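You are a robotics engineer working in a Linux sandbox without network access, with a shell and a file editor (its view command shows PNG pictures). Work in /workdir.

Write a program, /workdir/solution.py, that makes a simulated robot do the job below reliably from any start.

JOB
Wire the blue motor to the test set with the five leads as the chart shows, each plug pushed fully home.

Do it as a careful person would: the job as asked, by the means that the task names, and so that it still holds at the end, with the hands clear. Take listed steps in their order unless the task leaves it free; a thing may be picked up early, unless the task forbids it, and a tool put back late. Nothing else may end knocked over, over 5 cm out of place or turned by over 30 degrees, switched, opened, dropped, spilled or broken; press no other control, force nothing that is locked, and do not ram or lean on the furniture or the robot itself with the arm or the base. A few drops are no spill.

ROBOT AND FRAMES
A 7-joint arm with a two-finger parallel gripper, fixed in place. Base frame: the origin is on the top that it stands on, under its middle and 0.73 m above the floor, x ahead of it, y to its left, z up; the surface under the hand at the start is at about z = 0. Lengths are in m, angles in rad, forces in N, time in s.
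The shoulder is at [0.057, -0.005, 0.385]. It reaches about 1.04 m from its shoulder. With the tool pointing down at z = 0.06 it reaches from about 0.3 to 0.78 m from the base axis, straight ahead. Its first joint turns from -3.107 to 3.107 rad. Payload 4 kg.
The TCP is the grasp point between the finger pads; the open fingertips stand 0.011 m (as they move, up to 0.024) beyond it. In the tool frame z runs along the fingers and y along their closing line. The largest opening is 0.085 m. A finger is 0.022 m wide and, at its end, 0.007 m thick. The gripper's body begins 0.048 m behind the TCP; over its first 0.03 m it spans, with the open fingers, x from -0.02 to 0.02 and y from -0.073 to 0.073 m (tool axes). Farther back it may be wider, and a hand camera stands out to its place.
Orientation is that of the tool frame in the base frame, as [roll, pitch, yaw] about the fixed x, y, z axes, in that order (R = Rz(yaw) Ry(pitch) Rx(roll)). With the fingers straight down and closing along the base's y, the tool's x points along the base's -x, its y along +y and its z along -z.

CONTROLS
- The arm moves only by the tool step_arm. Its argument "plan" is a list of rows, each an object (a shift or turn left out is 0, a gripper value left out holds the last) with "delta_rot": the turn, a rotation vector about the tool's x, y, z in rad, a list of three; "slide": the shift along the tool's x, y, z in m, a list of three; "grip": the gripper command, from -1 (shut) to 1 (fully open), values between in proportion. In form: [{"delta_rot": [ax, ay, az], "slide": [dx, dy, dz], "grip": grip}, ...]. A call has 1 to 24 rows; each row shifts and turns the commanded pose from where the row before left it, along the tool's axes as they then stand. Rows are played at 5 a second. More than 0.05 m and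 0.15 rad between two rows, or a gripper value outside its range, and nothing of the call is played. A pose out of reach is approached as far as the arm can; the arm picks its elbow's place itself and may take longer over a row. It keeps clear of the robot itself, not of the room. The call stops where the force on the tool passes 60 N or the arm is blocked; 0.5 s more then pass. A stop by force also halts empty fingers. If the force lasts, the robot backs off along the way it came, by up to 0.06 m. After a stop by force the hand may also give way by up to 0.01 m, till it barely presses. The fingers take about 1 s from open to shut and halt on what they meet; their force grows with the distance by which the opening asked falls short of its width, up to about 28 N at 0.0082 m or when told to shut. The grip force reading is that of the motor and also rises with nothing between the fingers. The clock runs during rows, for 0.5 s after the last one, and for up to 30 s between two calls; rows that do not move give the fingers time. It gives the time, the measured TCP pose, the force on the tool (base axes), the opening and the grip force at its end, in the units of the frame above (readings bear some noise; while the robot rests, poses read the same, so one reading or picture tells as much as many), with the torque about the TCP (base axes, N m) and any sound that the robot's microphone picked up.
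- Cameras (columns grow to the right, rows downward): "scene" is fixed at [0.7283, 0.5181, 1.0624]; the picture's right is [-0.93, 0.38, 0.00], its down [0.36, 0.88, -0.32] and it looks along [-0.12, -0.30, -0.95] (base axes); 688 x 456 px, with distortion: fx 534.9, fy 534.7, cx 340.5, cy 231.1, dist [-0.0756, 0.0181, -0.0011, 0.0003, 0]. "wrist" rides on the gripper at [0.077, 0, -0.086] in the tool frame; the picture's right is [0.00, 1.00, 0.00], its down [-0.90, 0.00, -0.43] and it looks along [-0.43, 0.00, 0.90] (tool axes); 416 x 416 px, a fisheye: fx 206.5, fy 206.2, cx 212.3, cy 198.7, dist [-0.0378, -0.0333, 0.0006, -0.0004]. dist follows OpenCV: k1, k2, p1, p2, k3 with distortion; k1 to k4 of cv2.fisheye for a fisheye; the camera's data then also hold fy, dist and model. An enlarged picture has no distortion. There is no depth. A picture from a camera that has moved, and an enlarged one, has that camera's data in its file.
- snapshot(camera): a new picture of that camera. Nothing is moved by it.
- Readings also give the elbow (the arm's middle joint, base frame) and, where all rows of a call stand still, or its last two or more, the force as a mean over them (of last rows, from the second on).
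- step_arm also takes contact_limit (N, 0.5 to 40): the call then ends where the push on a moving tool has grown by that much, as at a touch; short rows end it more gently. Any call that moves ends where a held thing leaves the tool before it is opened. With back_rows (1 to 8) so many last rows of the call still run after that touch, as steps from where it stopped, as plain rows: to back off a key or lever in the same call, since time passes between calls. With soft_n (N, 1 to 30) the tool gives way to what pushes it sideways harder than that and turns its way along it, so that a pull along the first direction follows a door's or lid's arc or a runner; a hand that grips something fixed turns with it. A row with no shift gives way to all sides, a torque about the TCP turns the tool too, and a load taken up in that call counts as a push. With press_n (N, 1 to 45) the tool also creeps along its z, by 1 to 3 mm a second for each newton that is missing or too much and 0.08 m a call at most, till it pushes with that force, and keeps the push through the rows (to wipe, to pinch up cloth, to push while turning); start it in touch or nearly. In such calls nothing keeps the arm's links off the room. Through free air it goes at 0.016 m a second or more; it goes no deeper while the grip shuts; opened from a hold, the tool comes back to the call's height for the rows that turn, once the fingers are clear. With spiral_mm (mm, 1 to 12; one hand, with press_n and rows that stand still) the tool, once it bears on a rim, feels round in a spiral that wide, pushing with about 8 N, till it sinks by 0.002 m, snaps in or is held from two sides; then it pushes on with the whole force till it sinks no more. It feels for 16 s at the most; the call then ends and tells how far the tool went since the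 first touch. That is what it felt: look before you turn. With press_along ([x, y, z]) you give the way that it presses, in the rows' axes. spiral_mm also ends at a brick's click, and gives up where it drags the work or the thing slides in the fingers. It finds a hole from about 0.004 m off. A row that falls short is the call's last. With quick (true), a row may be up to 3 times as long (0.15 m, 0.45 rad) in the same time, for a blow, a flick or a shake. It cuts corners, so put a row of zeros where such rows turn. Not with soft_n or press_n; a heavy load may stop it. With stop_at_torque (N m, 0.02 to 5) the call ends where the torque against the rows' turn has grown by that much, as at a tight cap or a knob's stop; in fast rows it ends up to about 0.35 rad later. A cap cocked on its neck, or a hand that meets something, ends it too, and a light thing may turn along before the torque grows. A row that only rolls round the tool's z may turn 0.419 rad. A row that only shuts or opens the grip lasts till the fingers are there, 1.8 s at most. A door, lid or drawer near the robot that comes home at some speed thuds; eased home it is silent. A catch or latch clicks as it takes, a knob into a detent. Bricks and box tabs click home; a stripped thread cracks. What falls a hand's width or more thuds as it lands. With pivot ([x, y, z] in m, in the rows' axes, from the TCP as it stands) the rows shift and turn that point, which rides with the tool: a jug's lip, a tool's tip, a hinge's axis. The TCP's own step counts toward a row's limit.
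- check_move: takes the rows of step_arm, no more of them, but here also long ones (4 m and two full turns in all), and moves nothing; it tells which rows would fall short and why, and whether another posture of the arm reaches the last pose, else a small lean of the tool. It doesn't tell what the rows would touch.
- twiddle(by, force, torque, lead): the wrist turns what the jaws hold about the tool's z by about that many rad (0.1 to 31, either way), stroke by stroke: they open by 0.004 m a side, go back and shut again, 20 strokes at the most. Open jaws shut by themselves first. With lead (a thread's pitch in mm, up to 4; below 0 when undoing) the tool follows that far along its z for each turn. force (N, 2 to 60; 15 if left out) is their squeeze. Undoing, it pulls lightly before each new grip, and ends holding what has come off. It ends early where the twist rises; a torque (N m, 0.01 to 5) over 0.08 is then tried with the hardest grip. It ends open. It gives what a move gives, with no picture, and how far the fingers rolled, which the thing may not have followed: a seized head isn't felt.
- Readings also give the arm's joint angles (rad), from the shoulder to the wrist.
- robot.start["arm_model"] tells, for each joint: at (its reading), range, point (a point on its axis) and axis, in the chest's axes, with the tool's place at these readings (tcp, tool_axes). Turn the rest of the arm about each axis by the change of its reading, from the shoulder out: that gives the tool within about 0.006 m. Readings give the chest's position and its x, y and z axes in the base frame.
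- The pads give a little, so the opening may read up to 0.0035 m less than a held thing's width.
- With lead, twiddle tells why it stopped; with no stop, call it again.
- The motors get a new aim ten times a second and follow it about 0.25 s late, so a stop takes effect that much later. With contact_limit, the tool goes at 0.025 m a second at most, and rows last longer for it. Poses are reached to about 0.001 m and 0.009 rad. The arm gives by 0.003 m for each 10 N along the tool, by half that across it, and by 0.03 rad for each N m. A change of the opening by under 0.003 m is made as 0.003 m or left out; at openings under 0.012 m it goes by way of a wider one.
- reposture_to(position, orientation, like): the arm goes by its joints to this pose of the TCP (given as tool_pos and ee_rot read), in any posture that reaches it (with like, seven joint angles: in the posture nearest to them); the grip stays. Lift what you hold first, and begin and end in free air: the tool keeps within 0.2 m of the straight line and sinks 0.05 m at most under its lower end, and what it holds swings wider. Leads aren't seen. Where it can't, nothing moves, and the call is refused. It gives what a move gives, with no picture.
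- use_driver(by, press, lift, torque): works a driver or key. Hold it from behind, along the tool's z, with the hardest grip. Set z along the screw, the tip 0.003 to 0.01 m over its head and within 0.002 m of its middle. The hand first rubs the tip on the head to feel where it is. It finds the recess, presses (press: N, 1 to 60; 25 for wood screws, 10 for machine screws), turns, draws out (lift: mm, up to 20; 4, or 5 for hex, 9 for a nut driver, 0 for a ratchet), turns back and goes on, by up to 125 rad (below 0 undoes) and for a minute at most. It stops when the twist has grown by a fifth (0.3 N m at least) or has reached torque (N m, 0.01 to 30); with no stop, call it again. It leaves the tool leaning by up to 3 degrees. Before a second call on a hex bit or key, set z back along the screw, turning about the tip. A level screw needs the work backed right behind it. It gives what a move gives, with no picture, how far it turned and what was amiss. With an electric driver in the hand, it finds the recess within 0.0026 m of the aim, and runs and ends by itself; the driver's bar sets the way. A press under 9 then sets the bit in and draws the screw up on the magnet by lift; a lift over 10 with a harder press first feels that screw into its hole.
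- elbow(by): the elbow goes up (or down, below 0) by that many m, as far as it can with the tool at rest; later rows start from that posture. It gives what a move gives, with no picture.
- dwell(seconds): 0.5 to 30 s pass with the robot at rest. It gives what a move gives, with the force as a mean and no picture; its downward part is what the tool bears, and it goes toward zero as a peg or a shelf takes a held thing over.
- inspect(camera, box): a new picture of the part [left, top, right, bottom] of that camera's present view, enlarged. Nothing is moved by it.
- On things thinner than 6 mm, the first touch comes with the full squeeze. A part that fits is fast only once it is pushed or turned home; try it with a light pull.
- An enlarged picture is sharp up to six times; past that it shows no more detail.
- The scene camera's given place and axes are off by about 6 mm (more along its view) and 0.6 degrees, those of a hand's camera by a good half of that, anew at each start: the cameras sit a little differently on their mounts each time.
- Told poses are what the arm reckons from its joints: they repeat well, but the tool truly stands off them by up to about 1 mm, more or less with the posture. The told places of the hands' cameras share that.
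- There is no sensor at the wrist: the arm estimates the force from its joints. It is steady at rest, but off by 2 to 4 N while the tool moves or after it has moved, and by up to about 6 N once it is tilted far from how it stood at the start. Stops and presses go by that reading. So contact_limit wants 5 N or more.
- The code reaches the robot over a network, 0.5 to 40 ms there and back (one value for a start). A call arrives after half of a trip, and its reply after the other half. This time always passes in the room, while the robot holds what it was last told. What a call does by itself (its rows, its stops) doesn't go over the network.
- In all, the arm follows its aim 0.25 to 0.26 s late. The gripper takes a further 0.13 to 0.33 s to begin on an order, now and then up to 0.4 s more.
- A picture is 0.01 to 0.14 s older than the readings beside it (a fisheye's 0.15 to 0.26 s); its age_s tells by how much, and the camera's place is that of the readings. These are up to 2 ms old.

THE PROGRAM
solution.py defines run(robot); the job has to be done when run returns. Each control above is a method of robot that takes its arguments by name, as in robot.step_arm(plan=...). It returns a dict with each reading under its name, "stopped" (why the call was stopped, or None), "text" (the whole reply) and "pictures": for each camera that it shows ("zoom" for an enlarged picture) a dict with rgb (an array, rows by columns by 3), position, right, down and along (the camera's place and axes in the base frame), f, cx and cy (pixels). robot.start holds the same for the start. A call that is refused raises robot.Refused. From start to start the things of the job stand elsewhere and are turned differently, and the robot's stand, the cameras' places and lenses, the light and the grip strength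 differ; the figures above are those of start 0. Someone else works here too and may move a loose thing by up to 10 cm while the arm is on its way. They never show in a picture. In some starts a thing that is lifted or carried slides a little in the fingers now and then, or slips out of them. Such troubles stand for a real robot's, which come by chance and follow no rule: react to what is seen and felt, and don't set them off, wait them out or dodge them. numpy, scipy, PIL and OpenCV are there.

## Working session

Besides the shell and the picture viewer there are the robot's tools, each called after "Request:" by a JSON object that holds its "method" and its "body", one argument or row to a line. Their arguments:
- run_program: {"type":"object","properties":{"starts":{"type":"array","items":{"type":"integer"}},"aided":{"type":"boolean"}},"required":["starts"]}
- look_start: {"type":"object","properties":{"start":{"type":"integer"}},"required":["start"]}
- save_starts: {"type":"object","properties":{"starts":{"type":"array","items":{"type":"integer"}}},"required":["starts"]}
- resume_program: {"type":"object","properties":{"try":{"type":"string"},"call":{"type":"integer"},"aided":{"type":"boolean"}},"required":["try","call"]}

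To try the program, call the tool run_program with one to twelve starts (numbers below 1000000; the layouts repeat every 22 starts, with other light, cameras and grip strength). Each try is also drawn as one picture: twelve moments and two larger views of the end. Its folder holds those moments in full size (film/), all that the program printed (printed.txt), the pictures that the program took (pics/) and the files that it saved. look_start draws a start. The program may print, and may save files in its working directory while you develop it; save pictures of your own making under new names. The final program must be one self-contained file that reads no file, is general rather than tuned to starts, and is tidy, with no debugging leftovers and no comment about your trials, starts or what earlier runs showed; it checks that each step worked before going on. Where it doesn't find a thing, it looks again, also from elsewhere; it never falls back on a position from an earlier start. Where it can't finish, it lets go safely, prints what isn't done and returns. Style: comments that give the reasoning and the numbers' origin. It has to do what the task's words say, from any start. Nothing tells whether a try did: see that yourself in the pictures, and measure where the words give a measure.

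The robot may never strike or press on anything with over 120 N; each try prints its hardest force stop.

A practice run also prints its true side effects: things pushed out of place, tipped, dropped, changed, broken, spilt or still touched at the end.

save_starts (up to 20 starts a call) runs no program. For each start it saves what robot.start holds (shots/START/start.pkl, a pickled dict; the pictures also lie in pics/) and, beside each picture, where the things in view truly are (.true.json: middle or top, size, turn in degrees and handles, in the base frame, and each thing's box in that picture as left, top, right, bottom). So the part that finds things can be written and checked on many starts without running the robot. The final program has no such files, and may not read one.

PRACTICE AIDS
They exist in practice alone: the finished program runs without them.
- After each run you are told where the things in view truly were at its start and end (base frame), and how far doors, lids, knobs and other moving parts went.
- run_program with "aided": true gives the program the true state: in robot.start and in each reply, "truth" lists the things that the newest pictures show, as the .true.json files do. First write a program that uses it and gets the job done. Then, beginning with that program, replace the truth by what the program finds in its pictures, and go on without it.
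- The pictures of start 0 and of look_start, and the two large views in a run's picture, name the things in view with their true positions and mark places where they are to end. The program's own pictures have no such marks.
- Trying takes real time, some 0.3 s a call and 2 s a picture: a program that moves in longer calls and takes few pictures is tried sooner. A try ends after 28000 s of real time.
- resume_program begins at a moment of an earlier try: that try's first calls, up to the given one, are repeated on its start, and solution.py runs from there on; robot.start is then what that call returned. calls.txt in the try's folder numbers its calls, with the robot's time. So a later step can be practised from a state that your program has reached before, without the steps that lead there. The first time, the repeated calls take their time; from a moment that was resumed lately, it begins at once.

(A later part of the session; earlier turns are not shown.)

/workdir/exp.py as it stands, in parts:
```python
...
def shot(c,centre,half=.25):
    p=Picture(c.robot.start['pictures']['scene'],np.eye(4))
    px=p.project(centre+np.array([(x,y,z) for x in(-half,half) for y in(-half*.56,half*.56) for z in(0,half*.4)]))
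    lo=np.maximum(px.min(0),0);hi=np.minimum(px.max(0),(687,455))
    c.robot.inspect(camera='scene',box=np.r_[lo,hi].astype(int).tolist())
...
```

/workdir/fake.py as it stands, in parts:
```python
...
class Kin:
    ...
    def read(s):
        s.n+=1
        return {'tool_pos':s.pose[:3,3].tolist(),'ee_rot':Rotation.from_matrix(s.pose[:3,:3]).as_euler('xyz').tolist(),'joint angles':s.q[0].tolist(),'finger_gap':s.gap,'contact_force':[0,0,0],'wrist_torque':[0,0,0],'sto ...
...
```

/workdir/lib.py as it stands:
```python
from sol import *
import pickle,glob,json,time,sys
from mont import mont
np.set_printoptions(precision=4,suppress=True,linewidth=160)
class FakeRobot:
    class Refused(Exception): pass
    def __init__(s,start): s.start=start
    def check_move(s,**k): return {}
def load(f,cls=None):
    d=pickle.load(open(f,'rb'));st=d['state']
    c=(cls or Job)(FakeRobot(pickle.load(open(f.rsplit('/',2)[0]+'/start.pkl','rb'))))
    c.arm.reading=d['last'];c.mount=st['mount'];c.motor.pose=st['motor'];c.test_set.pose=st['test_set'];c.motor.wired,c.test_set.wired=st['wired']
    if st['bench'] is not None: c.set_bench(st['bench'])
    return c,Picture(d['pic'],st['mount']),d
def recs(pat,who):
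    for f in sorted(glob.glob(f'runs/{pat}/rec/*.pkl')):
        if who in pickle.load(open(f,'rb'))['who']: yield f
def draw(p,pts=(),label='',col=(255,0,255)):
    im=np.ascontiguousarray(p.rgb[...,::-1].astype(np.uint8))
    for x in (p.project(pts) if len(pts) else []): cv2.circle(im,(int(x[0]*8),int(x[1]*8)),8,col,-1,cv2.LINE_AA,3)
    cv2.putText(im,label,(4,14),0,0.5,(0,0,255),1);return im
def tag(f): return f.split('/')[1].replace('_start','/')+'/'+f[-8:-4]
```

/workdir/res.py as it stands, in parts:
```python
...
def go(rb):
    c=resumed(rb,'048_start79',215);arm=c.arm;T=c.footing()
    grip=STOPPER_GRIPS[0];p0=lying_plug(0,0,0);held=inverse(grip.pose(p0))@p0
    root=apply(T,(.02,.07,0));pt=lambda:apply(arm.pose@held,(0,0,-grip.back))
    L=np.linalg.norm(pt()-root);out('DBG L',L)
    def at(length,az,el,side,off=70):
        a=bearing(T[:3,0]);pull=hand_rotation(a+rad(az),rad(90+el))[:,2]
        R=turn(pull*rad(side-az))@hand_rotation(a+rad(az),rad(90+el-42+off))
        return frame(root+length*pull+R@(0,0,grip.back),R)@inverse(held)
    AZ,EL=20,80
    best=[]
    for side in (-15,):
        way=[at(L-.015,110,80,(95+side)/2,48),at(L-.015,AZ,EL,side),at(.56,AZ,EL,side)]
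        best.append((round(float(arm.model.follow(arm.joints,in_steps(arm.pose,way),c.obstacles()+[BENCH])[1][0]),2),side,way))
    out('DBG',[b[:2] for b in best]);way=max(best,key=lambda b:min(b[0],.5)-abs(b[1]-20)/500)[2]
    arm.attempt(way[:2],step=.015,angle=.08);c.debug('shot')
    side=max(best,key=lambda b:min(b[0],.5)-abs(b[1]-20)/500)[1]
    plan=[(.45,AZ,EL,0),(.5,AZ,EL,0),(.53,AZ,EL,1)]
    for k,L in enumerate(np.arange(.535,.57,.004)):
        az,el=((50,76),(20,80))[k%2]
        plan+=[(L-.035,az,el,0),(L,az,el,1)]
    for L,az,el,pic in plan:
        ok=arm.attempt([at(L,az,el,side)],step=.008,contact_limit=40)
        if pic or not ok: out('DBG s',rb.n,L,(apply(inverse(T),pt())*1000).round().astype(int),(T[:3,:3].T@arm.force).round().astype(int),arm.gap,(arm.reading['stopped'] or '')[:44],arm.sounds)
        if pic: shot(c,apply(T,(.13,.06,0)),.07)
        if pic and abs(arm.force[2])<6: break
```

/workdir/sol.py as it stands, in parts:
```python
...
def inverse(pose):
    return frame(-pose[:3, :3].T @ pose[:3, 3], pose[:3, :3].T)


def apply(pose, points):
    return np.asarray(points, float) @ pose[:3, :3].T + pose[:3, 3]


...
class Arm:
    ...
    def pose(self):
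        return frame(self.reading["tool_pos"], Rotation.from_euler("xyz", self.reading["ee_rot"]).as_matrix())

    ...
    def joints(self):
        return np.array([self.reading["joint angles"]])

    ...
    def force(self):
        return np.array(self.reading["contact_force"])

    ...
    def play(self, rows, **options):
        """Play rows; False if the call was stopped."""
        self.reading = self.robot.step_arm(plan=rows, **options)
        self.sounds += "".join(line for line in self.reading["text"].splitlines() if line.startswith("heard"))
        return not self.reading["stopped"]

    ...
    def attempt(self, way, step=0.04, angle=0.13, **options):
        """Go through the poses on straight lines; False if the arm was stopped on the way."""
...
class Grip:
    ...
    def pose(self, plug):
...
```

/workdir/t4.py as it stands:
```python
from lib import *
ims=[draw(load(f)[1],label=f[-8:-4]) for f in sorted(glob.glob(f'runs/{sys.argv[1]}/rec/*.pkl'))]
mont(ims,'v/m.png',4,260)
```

Request:
{"method": "resume_program", "body": {
  "try": "048_start79",
  "call": 215,
  "aided": true
}}

```text
start 79: the program ran to its end; ended at 341 s after 35 calls; force stops 0; side effects: te black lead b is still touched; te black lead is still touched; picture: runs/054_start79/film.png
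truly, at the start (base frame, m): red test lead middle [0.47, 0.303, 0.003]; red plug middle [0.779, 0.307, 0.006], turned -80.0 degrees; red plug middle [0.16, 0.306, 0.006], turned 84.0 degrees; black test lead middle [0.55, 0.184, 0.002]; black plug middle [0.852, 0.115, 0.006], turned -104.0 degrees; black plug middle [0.248, 0.25, 0.011], turned -62.0 degrees; yellow test lead middle [0.593, 0.362, 0.002]; yellow plug middle [0.902, 0.351, 0.006], turned 61.0 degrees; yellow plug middle [0.283, 0.372, 0.006], turned 49.0 degrees; blue test lead middle [0.428, 0.27, 0.003]; blue plug middle [0.733, 0.26, 0.006], turned 102.0 degrees; blue plug middle [0.127, 0.27, 0.006], turned 94.0 degrees; green test lead middle [0.435, 0.295, 0.002]; green plug middle [0.738, 0.341, 0.006], turned 64.0 degrees; green plug middle [0.137, 0.221, 0.006], turned 69.0 degrees; blue motor middle [0.326, 0.154, 0.069], turned -179.0 degrees
truly, at the end (base frame, m): red test lead middle [0.47, 0.303, 0.003]; red plug middle [0.779, 0.307, 0.006], turned -81.0 degrees; red plug middle [0.16, 0.306, 0.006], turned 85.0 degrees; black test lead middle [0.708, 0.266, 0.249]; black plug middle [0.756, 0.206, 0.007], turned 90.0 degrees; black plug middle [0.713, 0.333, 0.554], turned 180.0 degrees; yellow test lead middle [0.593, 0.362, 0.002]; yellow plug middle [0.902, 0.351, 0.006], turned 60.0 degrees; yellow plug middle [0.283, 0.372, 0.006], turned 48.0 degrees; blue test lead middle [0.428, 0.27, 0.003]; blue plug middle [0.733, 0.26, 0.006], turned 99.0 degrees; blue plug middle [0.126, 0.27, 0.006], turned 96.0 degrees; green test lead middle [0.435, 0.295, 0.002]; green plug middle [0.738, 0.341, 0.006], turned 71.0 degrees; green plug middle [0.137, 0.221, 0.006], turned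 94.0 degrees
```

```bash
cd /workdir && grep -h "^DBG" runs/054_*/log.txt | cut -c5-130; python t4.py 054_start79
```

```text
L 0.3694904022918957
[(-inf, -15)]
s 222 0.53 [105 102 520] [ -1  -2 -30] 0.0024  
s 225 0.535 [102 167 509] [  0  -2 -16] 0.0024  
s 228 0.539 [108 101 518] [ -2   0 -24] 0.0024  
s 231 0.543 [104 167 511] [ -1  -4 -24] 0.0024  
s 234 0.547 [108 102 529] [  1   0 -30] 0.0024  
s 237 0.551 [104 170 519] [  0  -4 -22] 0.0024  
s 240 0.555 [110 101 534] [ -1  -2 -31] 0.0024  
s 243 0.559 [104 177 521] [  0  -5 -32] 0.0024  
s 246 0.5630000000000001 [112 102 556] [ -2  -1 -30] 0.0024  
s 249 0.5670000000000001 [105 182 521] [  0  -5 -31] 0.0024  
===== END 0 t 340.5 real 175
```

View /workdir/v/m.png

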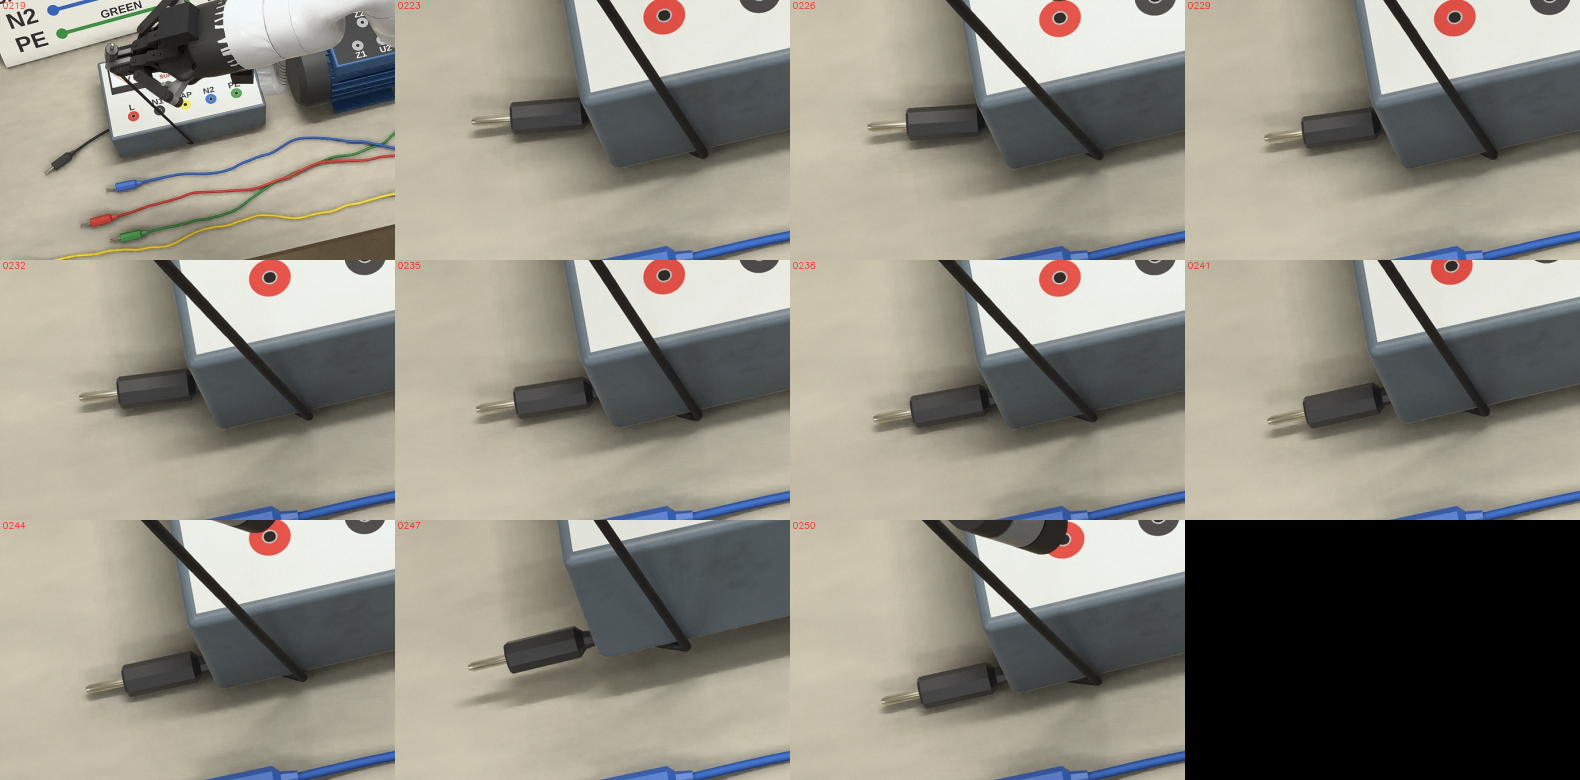

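```bash
cd /workdir && python - <<'E'
s=open('res.py').read()
i=s.index("    for k,L in enumerate");j=s.index("    for L,az,el,pic")
s=s[:i]+'''    plan+=[(.5,AZ,EL,0),(.54,AZ,EL,0),(.5,AZ,EL,0),(.542,AZ,EL,0),(.5,AZ,EL,0),(.545,AZ,EL,1)]
'''+s[j:]
s+='''    root=apply(T,(.11,.07,0))
    for az,el,F in((90,68,20),(100,58,15),(105,48,12),(105,48,16),(85,55,12),(60,80,26)):
        p=at(.50,az,el,side+(az-20)*.5,70+(80-el)*.3)
        ok=arm.attempt([p],step=.015,angle=.08,contact_limit=25)
        d=pt()-root;d/=np.linalg.norm(d)
        ok=arm.play([{}]*16,press_n=F,press_along=(arm.pose[:3,:3].T@d).tolist())
        out('DBG p',rb.n,az,el,(apply(inverse(T),pt())*1000).round().astype(int),(T[:3,:3].T@arm.force).round().astype(int),arm.gap,(arm.reading['stopped'] or '')[:44],arm.sounds,arm.joints.round(1))
        shot(c,apply(T,(.13,.06,0)),.07)
        if np.linalg.norm(arm.force)<5: break
'''
s=s.replace("        if pic and abs(arm.force[2])<6: break\n","")
open('res.py','w').write(s)
E
```

```text
(no output)
```

Request:
{"method": "resume_program", "body": {
  "try": "048_start79",
  "call": 215,
  "aided": true
}}

```text
start 79: the program ran to its end; ended at 362 s after 34 calls; force stops 0; side effects: te black lead b is still touched; te black lead is still touched; picture: runs/055_start79/film.png
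truly, at the start (base frame, m): red test lead middle [0.47, 0.303, 0.003]; red plug middle [0.779, 0.307, 0.006], turned -80.0 degrees; red plug middle [0.16, 0.306, 0.006], turned 84.0 degrees; black test lead middle [0.55, 0.184, 0.002]; black plug middle [0.852, 0.115, 0.006], turned -104.0 degrees; black plug middle [0.248, 0.25, 0.011], turned -62.0 degrees; yellow test lead middle [0.593, 0.362, 0.002]; yellow plug middle [0.902, 0.351, 0.006], turned 61.0 degrees; yellow plug middle [0.283, 0.372, 0.006], turned 49.0 degrees; blue test lead middle [0.428, 0.27, 0.003]; blue plug middle [0.733, 0.26, 0.006], turned 102.0 degrees; blue plug middle [0.127, 0.27, 0.006], turned 94.0 degrees; green test lead middle [0.435, 0.295, 0.002]; green plug middle [0.738, 0.341, 0.006], turned 64.0 degrees; green plug middle [0.137, 0.221, 0.006], turned 69.0 degrees; blue motor middle [0.326, 0.154, 0.069], turned -179.0 degrees
truly, at the end (base frame, m): red test lead middle [0.47, 0.303, 0.003]; red plug middle [0.779, 0.307, 0.006], turned -81.0 degrees; red plug middle [0.16, 0.306, 0.006], turned 85.0 degrees; black test lead middle [0.73, 0.249, 0.237]; black plug middle [0.759, 0.189, 0.008], turned 86.0 degrees; black plug middle [0.76, 0.298, 0.541], turned -163.0 degrees; yellow test lead middle [0.593, 0.362, 0.002]; yellow plug middle [0.902, 0.351, 0.006], turned 60.0 degrees; yellow plug middle [0.283, 0.372, 0.006], turned 48.0 degrees; blue test lead middle [0.428, 0.27, 0.003]; blue plug middle [0.733, 0.26, 0.006], turned 99.0 degrees; blue plug middle [0.126, 0.27, 0.006], turned 96.0 degrees; green test lead middle [0.435, 0.295, 0.002]; green plug middle [0.738, 0.341, 0.006], turned 71.0 degrees; green plug middle [0.137, 0.221, 0.006], turned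 94.0 degrees
```

```bash
cd /workdir && grep -h "^DBG" runs/055_*/log.txt | cut -c5-150; python t4.py 055_start79
```

```text
L 0.3694904022918957
[(-inf, -15)]
s 222 0.53 [105 102 519] [  1  -3 -31] 0.0024  
s 229 0.545 [108 101 518] [ -2   0 -30] 0.0024  
p 232 90 68 [113 261 482] [ -3  -8 -22] 0.0024   [[ 1.2  0.7  0.8  1.5 -2.3 -0.1 -0.9]]
p 235 100 58 [ 65 339 444] [  0  -8 -17] 0.0024   [[ 1.5  0.9  1.2  1.6 -2.4  0.  -1. ]]
p 238 105 48 [ 21 407 389] [ 2 -7 -8] 0.0024   [[ 1.7  1.1  1.3  1.6 -2.4  0.1 -1.1]]
p 241 105 48 [ 20 409 390] [  3 -10 -12] 0.0024   [[ 1.6  1.1  1.2  1.5 -2.4  0.  -1. ]]
p 244 85 55 [134 369 420] [ -1  -7 -10] 0.0024   [[ 1.2  0.9  0.7  1.1 -2.4 -0.4 -0.8]]
p 248 60 80 [155 153 508] [ -3  -5 -26] 0.0024   [[ 1.   0.6  0.6  1.4 -2.5 -0.4 -0.9]]
===== END 0 t 361.9 real 191
```

View /workdir/v/m.png

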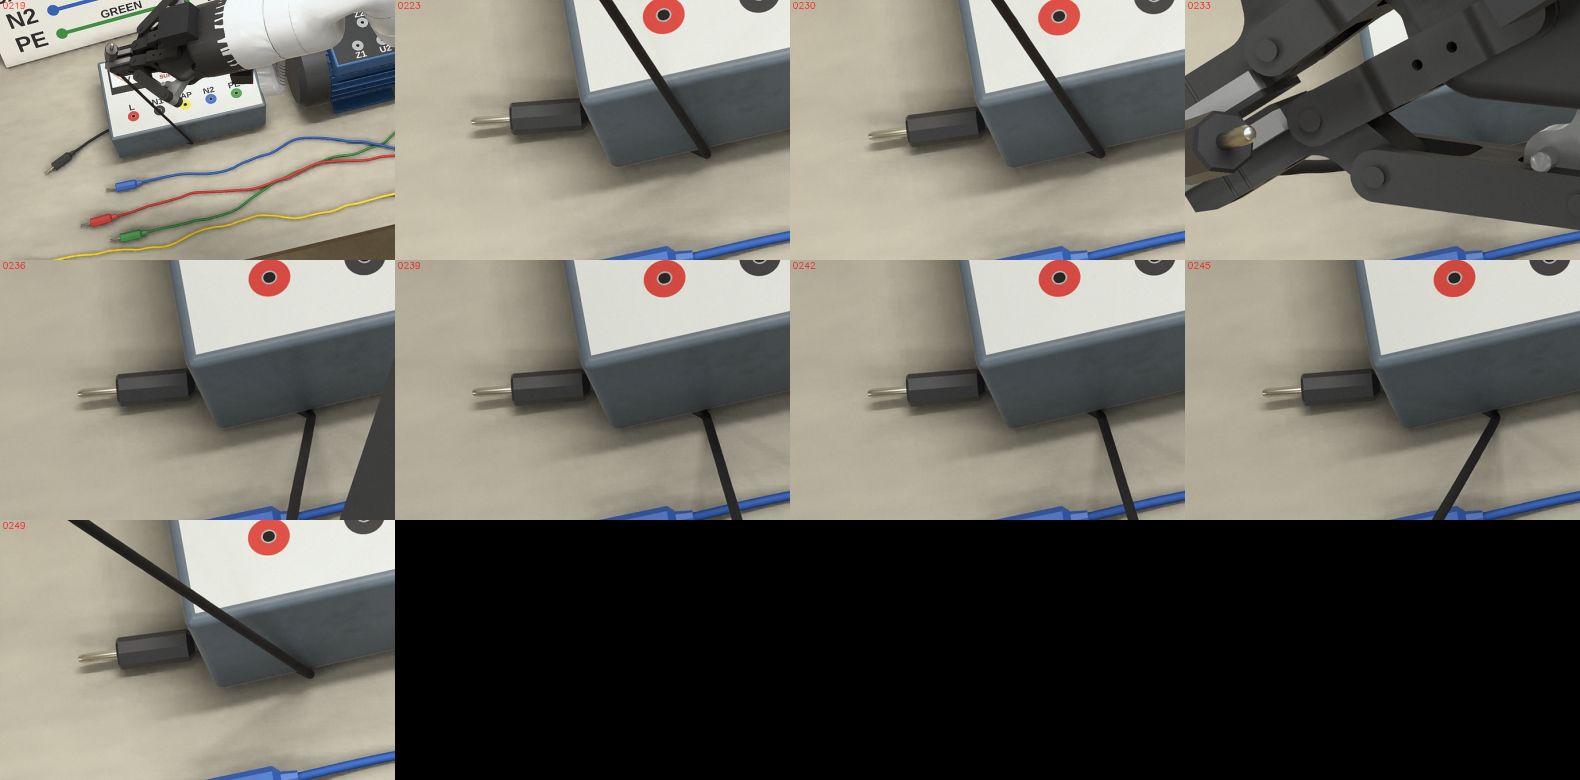

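```bash
cd /workdir; ls; wc -l src/*.py; cat exp.py; cat final.sh stub.sh build.sh
```

```text
__pycache__
build.sh
close_eval.py
coll.py
dbg.sh
dev.py
ed.py
ev.sh
exp.py
fake.py
final.sh
hand.py
held_eval.py
held_set.py
ins.py
jumps.py
lay.py
lib.py
mont.py
ortho.py
ov.py
pics
pics.py
pin_eval.py
plan_test.py
rec.py
res.py
rough.py
rp.py
runs
sh.py
shots
shots.py
show.py
sol.py
solution.py
src
src_ctx13
src_ctx7
src_ctx8
start0
stub.sh
sub.py
summ.py
sw.py
t.py
t2.py
t3.py
t4.py
t5.py
tops.py
trap.py
trap_peel.py
trap_push.py
trap_sling.py
v
zs.py
   464 src/a_base.py
   215 src/b_see.py
   256 src/c_plugs.py
   255 src/d_job.py
   634 src/e_job.py
   289 src/f_job.py
  2113 total
from sol import *
from rec import *
import glob,json
np.set_printoptions(precision=4,suppress=True,linewidth=200)
def shot(c,centre,half=.25):
    p=Picture(c.robot.start['pictures']['scene'],np.eye(4))
    px=p.project(centre+np.array([(x,y,z) for x in(-half,half) for y in(-half*.56,half*.56) for z in(0,half*.4)]))
    lo=np.maximum(px.min(0),0);hi=np.minimum(px.max(0),(687,455))
    c.robot.inspect(camera='scene',box=np.r_[lo,hi].astype(int).tolist())
class W(Job):
    def debug(s,tag,*a):
        a=list(a)
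        if tag=='shot': return shot(s,s.test_set.pose[:3,3]*(1,1,0)+s.bench[:3,1]*.07)
        if tag=='prop': return out('DBG prop',a[0])
        if len(a)>1 and getattr(a[-1],'shape',0)==(4,4):
            if tag=='over': d=(inverse(a[-2])@a[-1])[:3,3]
            else: d=a[-1][:3,3]-a[-2][:3,3]
            a[-2:]=[np.round(d*1000,1)]
        if a and isinstance(a[0],dict): a[0]=[round(float(v),3) for v in a[0].values()]
        out('DBG',tag,*a)
        if tag=='=====' and s.robot.n>s.cut: raise Cut()
    cut=150
class Cut(Exception): pass
def resumed(rb,run,n,cls=W):
    rb.start=pickle.load(open(f'/workdir/runs/{run}/start.pkl','rb'));now=rb.last;rb.n=n
    pickle.dump(rb.start,open('start.pkl','wb'))
    f=[f for f in sorted(glob.glob(f'/workdir/runs/{run}/rec/*.pkl')) if int(f[-8:-4])>n][0];st=pickle.load(open(f,'rb'))['state']
    c=cls(rb);c.arm.reading=now;c.mount=st['mount'];c.motor.pose=st['motor'];c.test_set.pose=st['test_set'];c.motor.wired,c.test_set.wired=st['wired'];c.set_bench(st['bench']);rb.job=c
    return c
def run(robot):
    rb=Rec(robot);c=None
    try:
        if robot.start['time_s']>0:
            import res;res.go(rb)
        else:
            c=W(rb);rb.job=c;n=int(os.getcwd().split('start')[-1])
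            c.AZ={13:[80,100,120],57:[100,120],79:[120,140]}.get(n,c.AZ)
            c.work()
    except Cut: pass
    finally:
        c=rb.job;out('DBG ===== END',len(c.motor.wired)+len(c.test_set.wired),'t',rb.last['time_s'],'real',round(time.time()-rb.t0))
#!/bin/bash
# the program without its development hooks
cd /workdir; ./build.sh
python - <<'PY'
import re
s=open('sol.py').read()
s=s.replace("\n    def debug(self, *a):\n        pass\n","")
s=re.sub(r"(?m)^ *self\.debug\(.*\n","",s)
assert 'debug' not in s
compile(s,'solution.py','exec')
open('solution.py','w').write(s)
print(len(s.splitlines()),'lines')
PY
#!/bin/bash
cd /workdir; ./build.sh; printf "import sys\nsys.path.insert(0,'/workdir')\nfrom exp import run\n" > solution.py
#!/bin/bash
cd /workdir; cat src/[a-z]_*.py > sol.py
```

```bash
cd /workdir; cat src/f_job.py
```

```text
# ---------------------------------------------------------------- a lead that runs under a device

# In the motor's frame: where its shaft is gripped, and what it tips over when that is raised:
# the rear edge of its feet and then, from 5.4 degrees on, the rim of its fan cover.
SHAFT, TOE, HEEL = np.array([(-0.105, 0, -0.0785), (0.052, 0, -0.138), (0.105, 0, -0.133)])
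OFF_SHAFT = frame((0, 0, -0.028))
TOE_PITCH = rad(5.4)
HIGH_PITCH = rad(16)    # the feet clear a cable by 0.005 m
LOW_PITCH = rad(7.5)    # they just clear the bench, and the fan cover leans less toward the test set
SWING = rad(48)         # takes all of the front foot behind the line of the motor's axis, or nearly

# Out of a grip on its body a plug slips at 29 N.  With the pads on the cable behind it, it is a stopper.
STOPPER_GRIPS = [Grip(BODY + TAPER + 0.006, 0.015, rad(tilt), flip=True) for tilt in (48, 40)]


def about(point, vector):
    return frame(point) @ frame(rotation=turn(vector)) @ frame(-point)


def tipped(pitch, swing):
    """The motor's motion, in its own frame, as its shaft is raised and swung toward the back."""
    on_toes = about(TOE, (0, min(pitch, TOE_PITCH), 0))
    heel, more = apply(on_toes, HEEL), max(0.0, pitch - TOE_PITCH)
    # On its rim it can roll; rolled back till the far foot touches, the near one is twice as high.
    rolled = frame((0, (HEEL - SHAFT)[2] * more, 0)) @ about(SHAFT, (more, 0, 0))
    return about(heel, UP * swing) @ about(heel, (0, more, 0)) @ on_toes @ rolled


class Job(Wiring):
    AZ = [110, 125, 140, 160]

    def pinned(self):
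        """The colour of a lead that runs between the motor's feet, where no plug can pass; or None."""
        for plug in self.overlook(*self.lookouts(self.motor)[0]):
            pieces = list(self.overview.cable(plug))
            u, v, _ = apply(inverse(self.motor.pose), (pieces[-1][1] if pieces else plug).pose[:3, 3])
            # A cable that goes round the feet keeps 0.05 m or more from the motor's axis.
            if -0.125 < u < 0 and abs(v) < 0.04:
                return plug.colour
        return None

    def lifts(self, swing, top):
        """Ways to tip the motor to the pitch `top` and set it down turned by the swing, or else by most of it.

        Each is the turn and the tool's poses.  The motor is too heavy to lift, but its shaft
        end weighs 22 N.  The hand comes from the front, so that one finger lies under the
        shaft, and leans over the motor, away from the robot's stand.
        """
        others = STAND + self.backdrop + self.test_set.boxes() + self.test_set.plug_boxes() + [BENCH]
        # The stand's box is 0.008 m too large; some of that is kept in hand for the way back.
        room = -0.005 if swing > 0 else -0.008
        # Roll toward the front, lean, and the shaft's depth between the pads; all clear the terminal box.
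        for part, (roll, lean, depth) in itertools.product((1.0, 0.9, 0.8, 0.7), ((55, 10, 0.02), (52, 10, 0.016))):
            rotation = turn([-rad(roll), 0, 0]) @ hand_rotation(np.pi, rad(lean))
            grip = frame(SHAFT - rotation @ (0, 0, TIP_Z - depth), rotation)
            pitches = [0, TOE_PITCH / 2, *np.linspace(TOE_PITCH, top, 3)]
            stages = [*((pitch, 0) for pitch in pitches), *((top, turned) for turned in np.linspace(0, part * swing, 4)),
                      *((pitch, part * swing) for pitch in pitches[-2::-1])]
            way = [self.motor.pose @ tipped(*stage) @ grip for stage in stages]
            # Aloft the hand leans farther over the motor, or the wrist would pass too near to the shoulder.
            leaning = frame(rotation=rotation.T @ turn([0, rad(18), 0]) @ rotation)
            first, last = way[0] @ OFF_SHAFT, way[-1] @ OFF_SHAFT
            way = [aloft(first @ leaning), first, *way, last, aloft(last @ leaning)]
            if hand_clearance(others, in_steps(way[0], way, step=0.015), 0.013).min() > room:
                yield way, part * swing

    def swing_motor(self, swing, pitch):
        """Raise the motor by its shaft, turn it about its fan cover, and see where it stands."""
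        arm = self.arm
        self.rise()
        arm.open_to(0.028)
        lift = next((lift for lift in self.lifts(swing, pitch) if arm.travel(lift[0], self.obstacles() + [BENCH])), None)
        if not lift:
            raise Trouble("the motor's shaft is out of reach")
        (above, before, grip, *way, _, beyond), turned = lift
        self.debug("lift", np.degrees(turned).round(), np.degrees(np.arccos(-grip[2, 2])).round())
        arm.move([before])
        if arm.attempt([grip], step=0.005, contact_limit=10):
            arm.open_to(0)
            # The arm sags by 0.012 m under the load, so each stage is aimed from where the last ended.
            for pose in way:
                if arm.gap > 0.008:     # the shaft is 0.012 m thick
                    arm.attempt([pose], step=0.005, angle=0.03)
                    self.debug("stage", np.round((arm.pose[:3, 3] - pose[:3, 3]) * 1000).astype(int), np.round(arm.force).astype(int), arm.gap, arm.reading["stopped"] or "")
            self.debug("set down", arm.force.tolist(), arm.gap)
            arm.open_to(0.028)
            self.motor.pose, above = self.motor.pose @ tipped(0, turned), beyond
            self.test_set.may_have_moved = True     # the fan cover can brush it
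        arm.attempt([arm.pose @ OFF_SHAFT, above], step=0.015)
        self.find_again(self.motor)

    def turn_motor(self, yaw, pitch):
        """Turn the motor till its axis has that bearing."""
        for _ in range(3):
            swing = wrap(yaw - bearing(self.motor.pose[:3, 0]))
            self.debug("=====", "turn", np.degrees(swing).round(), self.motor.pose[:3, 3].round(4))
            if abs(swing) < rad(7):
                return
            self.trouble_in(self.swing_motor, swing, pitch)

    def free_lead(self):
        """If the motor stands over a lead: turn it off that, wire the lead, and turn it back."""
        colour, yaw = self.pinned(), bearing(self.motor.pose[:3, 0])
        if colour:
            self.turn_motor(yaw + SWING, HIGH_PITCH)
            self.wire_lead(colour)
            self.turn_motor(yaw, LOW_PITCH)

    def footing(self):
        """The frame on the bench under the middle of the test set."""
        return flat_frame(*self.test_set.pose[:2, 3], 0.0, bearing(self.test_set.pose[:3, 0]))

    def is_propped(self):
        """Whether the test set stands on a cable.  That raises its middle by 0.003 m, and it is measured to 0.001 m."""
        return self.test_set.pose[2, 3] > SET_HEIGHT + 0.0019

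    def prop(self):
        """The colour of the lead whose cable is last seen nearest to the test set's long axis."""
        def distance(plug):
            pieces = [plug] + [piece for _, piece in self.overview.cable(plug)]
            u, v, _ = apply(inverse(self.footing()), [piece.pose[:3, 3] for piece in pieces]).T
            return np.hypot(np.maximum(np.abs(u) - 0.12, 0), v).min()

        plugs = self.overlook(0.16, self.on_bench(self.test_set.pose[:3, 3])[1], -np.pi / 2)
        if not plugs:
            raise Trouble("no lead is to be seen beside the test set")
        self.debug("prop", {plug.colour: distance(plug).round(3) for plug in plugs}, 0)
        return min(plugs, key=distance).colour

    def arcs(self, plug, beyond):
        """Ways to swing a plug to the front, about the place where its cable goes under the test set.

        It ends `beyond` past the line of the side wall.  Each way is the grip, the tool's poses,
        and the direction in which the cable runs out at each.
        """
        base = self.footing()
        u, v, _ = apply(inverse(base), plug.middle)
        root = apply(base, (0.12 * np.sign(u), np.clip(v, 0.0, 0.05), 0))
        radius, first = np.linalg.norm(plug.middle - root), bearing(plug.middle - root)
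        swings = np.linspace(0, wrap(bearing(base[:3, 1]) + np.sign(u) * beyond / radius - first), 7)
        outs = np.c_[np.cos(first + swings), np.sin(first + swings), 0 * swings]
        points = root + outs * radius + UP * (plug.middle[2] + 0.012)      # over other plugs
        for grip in sorted(BODY_GRIPS, key=lambda grip: grip.is_crossed(plug) + (not grip.floor and not grip.lands_free(plug))):
            if not self.has_missed(grip.pose(plug.pose)) and self.is_feasible(grip, plug, 0.0005):
                for share in (0.8, 0.5, 0.2):
                    way = [shifted(about(plug.middle, UP * share * swing) @ grip.pose(plug.pose), point - plug.middle)
                           for swing, point in zip(swings, points)]
                    if hand_clearance(self.obstacles(), in_steps(way[0], way, step=0.015), 0.013).min() > 0.0005:
                        yield grip, way, outs

    def peel(self, plug, beyond):
        """Take a plug and work its cable toward the front of the test set.  Returns its pose in the hand."""
        arm = self.arm
        for grip, way, outs in self.arcs(plug, beyond):
            if arm.travel(self.descent(grip, plug.pose)[0] + way, self.obstacles() + [BENCH]):
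                break
        else:
            raise Trouble(f"the {plug.colour} plug can't be swung to the front")
        self.debug("peel", vars(grip), np.degrees(apart(way[0], way[-1])[1]).round())
        held = self.pick_up(self.look_again(plug, grip), grip)
        self.carry(way[:1])
        # Drawn sideways a cable gives bit by bit, under less than the 12 N or so that turn the test set.
        for before, pose, out in zip(way, way[1:], outs[1:]):
            pose = shifted(pose, (arm.pose[:3, 3] - before[:3, 3]) * (1, 1, 0))
            arm.attempt([pose], step=0.008, press_n=10, press_along=(arm.pose[:3, :3].T @ out).tolist())
            self.trail.append(shifted(arm.pose, -0.008 * out))
            self.debug("peeled", (apply(inverse(self.footing()), (arm.pose @ held)[:3, 3]) * 1000).round().astype(int), arm.force.round().astype(int), arm.gap)
        arm.play([{}] * 20, press_n=11, press_along=(arm.pose[:3, :3].T @ outs[-1]).tolist())
        self.debug("peeled", (apply(inverse(self.footing()), (arm.pose @ held)[:3, 3]) * 1000).round().astype(int), arm.force.round().astype(int), arm.gap)
        arm.attempt([shifted(arm.pose, -0.006 * outs[-1])], step=0.005)
        return held

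    def lay_down(self):
        self.lower(shifted(self.arm.pose, -UP * 0.014))
        self.let_go()

    def peel_short_end(self, colour):
        # Swung farther, the cable would kink round the corner and catch there.
        self.peel(self.find_plug(colour, self.test_set), -0.055)
        self.lay_down()

    def peel_long_end(self, colour):
        plug = self.find_plug(colour, self.motor)
        self.overlook(self.on_bench(self.motor.pose[:3, 3])[0], -0.13, -np.pi / 2)
        self.swing_back(colour, self.peel(plug, 0.06))
        self.lay_down()
        self.debug("shot")

    def swing_back(self, colour, held):
        """Go back along the arc to where the cable behind the plug comes down on bare bench."""
        arc = in_steps(self.trail[-1], self.trail[-2:0:-1], step=0.004)
        stretches = np.array([apply(pose @ held, STOPPER_GRIPS[0].along()[:, None] * UP) for pose in arc])
        v = self.on_bench(stretches[:, 0])[:, 1]
        # The place has to be well on the bench, and leave the hand room before the motor.
        bare = self.overview.bare_radius(stretches, colour).min(1) * (v < -0.075) * (v > -0.16)
        best = bare.argmax()
        self.debug("back", bare.max().round(3), stretches[best, 0].round(3), v[best].round(3))
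        self.arm.move(arc[best % 5:best + 1:5], step=0.025)

    def slings(self, plug):
        """Ways to draw a lead out from under the front of the test set: the grip, the way up and the way down.

        The test set weighs 60 N and would slide along with a level pull.  A steep one raises its
        front off the cable.  It leans toward the robot, as the outstretched arm lifts only 30 N.
        """
        base = self.footing()
        root = apply(base, (-0.04, 0.07, 0))
        for grip, toward, spin in itertools.product(STOPPER_GRIPS, self.AZ, rad([-30, -60, 0])):
            start = grip.pose(plug.pose)
            held = inverse(start) @ plug.pose
            up = [shifted(start, UP * 0.03)]
            for length, side, part in ((0.17, toward, 0.5), (0.45, toward, 1), (CABLE_LENGTH, 140, 0.5)):
                side = bearing(base[:3, 0]) + rad(side)
                pull = hand_rotation(side, rad(90 + 68))[:, 2]
                # The tool stands 28 degrees off the pull, so that the plug bears on the pads' edge.
                rotation = turn(pull * part * spin) @ hand_rotation(side, rad(90 + 68 - 14))
                up.append(frame(root + length * pull + rotation @ (0, 0, grip.back), rotation) @ inverse(held))
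            for span in (0.5, 0.44):
                spot = lying_plug(*apply(self.bench, (-span, -0.11, 0))[:2], bearing(-self.bench[:3, 0]))
                down = [shifted(grip.pose(spot), UP * 0.1 - spot[:3, 2] * 0.06), shifted(grip.pose(spot), UP * 0.015), grip.pose(spot)]
                if hand_clearance(self.obstacles(), in_steps(up[0], up + down), 0.013).min() > 0.005:
                    yield grip, up, down

    def sling(self, colour):
        arm, plug = self.arm, self.find_plug(colour, self.motor)
        for grip, up, down in self.slings(plug):
            if self.is_feasible(grip, plug) and arm.travel(self.descent(grip, plug.pose)[0] + up + down, self.obstacles() + [BENCH], 0.1):
                break
        else:
            raise Trouble(f"the {plug.colour} lead can't be drawn out")
        self.debug("sling", vars(grip), up[-1][:3, 3].round(2), down[-1][:3, 3].round(2))
        self.pick_up(self.look_again(plug, grip), grip, 2 * CABLE_RADIUS)
        self.carry(up[:2])
        # The cable slides at 32 N; more means that the other plug has jammed.
        for pose in in_steps(up[1], up[2:], step=0.035):
            self.trail.append(pose)
            is_free = arm.attempt([pose], step=0.005, contact_limit=40)
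            self.debug("slung", arm.pose[2, 3].round(3), arm.force.round().astype(int), arm.gap, arm.reading["stopped"] or "")
            self.debug("shot")
            if not is_free or np.linalg.norm(arm.force) > 40:
                return self.recover()
        self.trail = down[::-1]
        arm.move(down[:-1], step=0.02, angle=0.08)
        self.lower(down[-1])
        self.let_go()

    def unprop(self):
        """Get the lead on which the test set stands out from under it."""
        colour = self.prop()
        for step in (self.peel_short_end, self.peel_long_end, self.sling):
            if all(self.trouble_in(step, colour) for _ in range(4)):
                return

    def unwired(self):
        return [f"{colour} lead to {socket} of the {device.name}" for colour, sockets in CHART.items()
                for device, socket in zip((self.test_set, self.motor), sockets) if socket not in device.wired]

    def work(self):
        if all(self.trouble_in(self.survey) for _ in range(3)):
            return
        for _ in range(3):
            if self.is_propped():
                self.trouble_in(self.unprop)
                self.trouble_in(self.survey)
                self.debug("=====", "height", self.test_set.pose[:3, 3].round(4))
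        for _ in range(2):
            self.trouble_in(self.free_lead)
            # Lead by lead: a cable that is fast at both ends can't be swept away by the next.
            for colour in CHART:
                self.wire_lead(colour)
            for device in self.devices:
                self.trouble_in(self.check_sockets, device)
            if not self.unwired():
                break
        self.rise()


def run(robot):
    job = Job(robot)
    try:
        job.work()
    except robot.Refused as refusal:
        print("The robot refused a call:", refusal)
        with contextlib.suppress(robot.Refused):
            job.recover()
    for connection in job.unwired():
        print("Not done:", connection)
```

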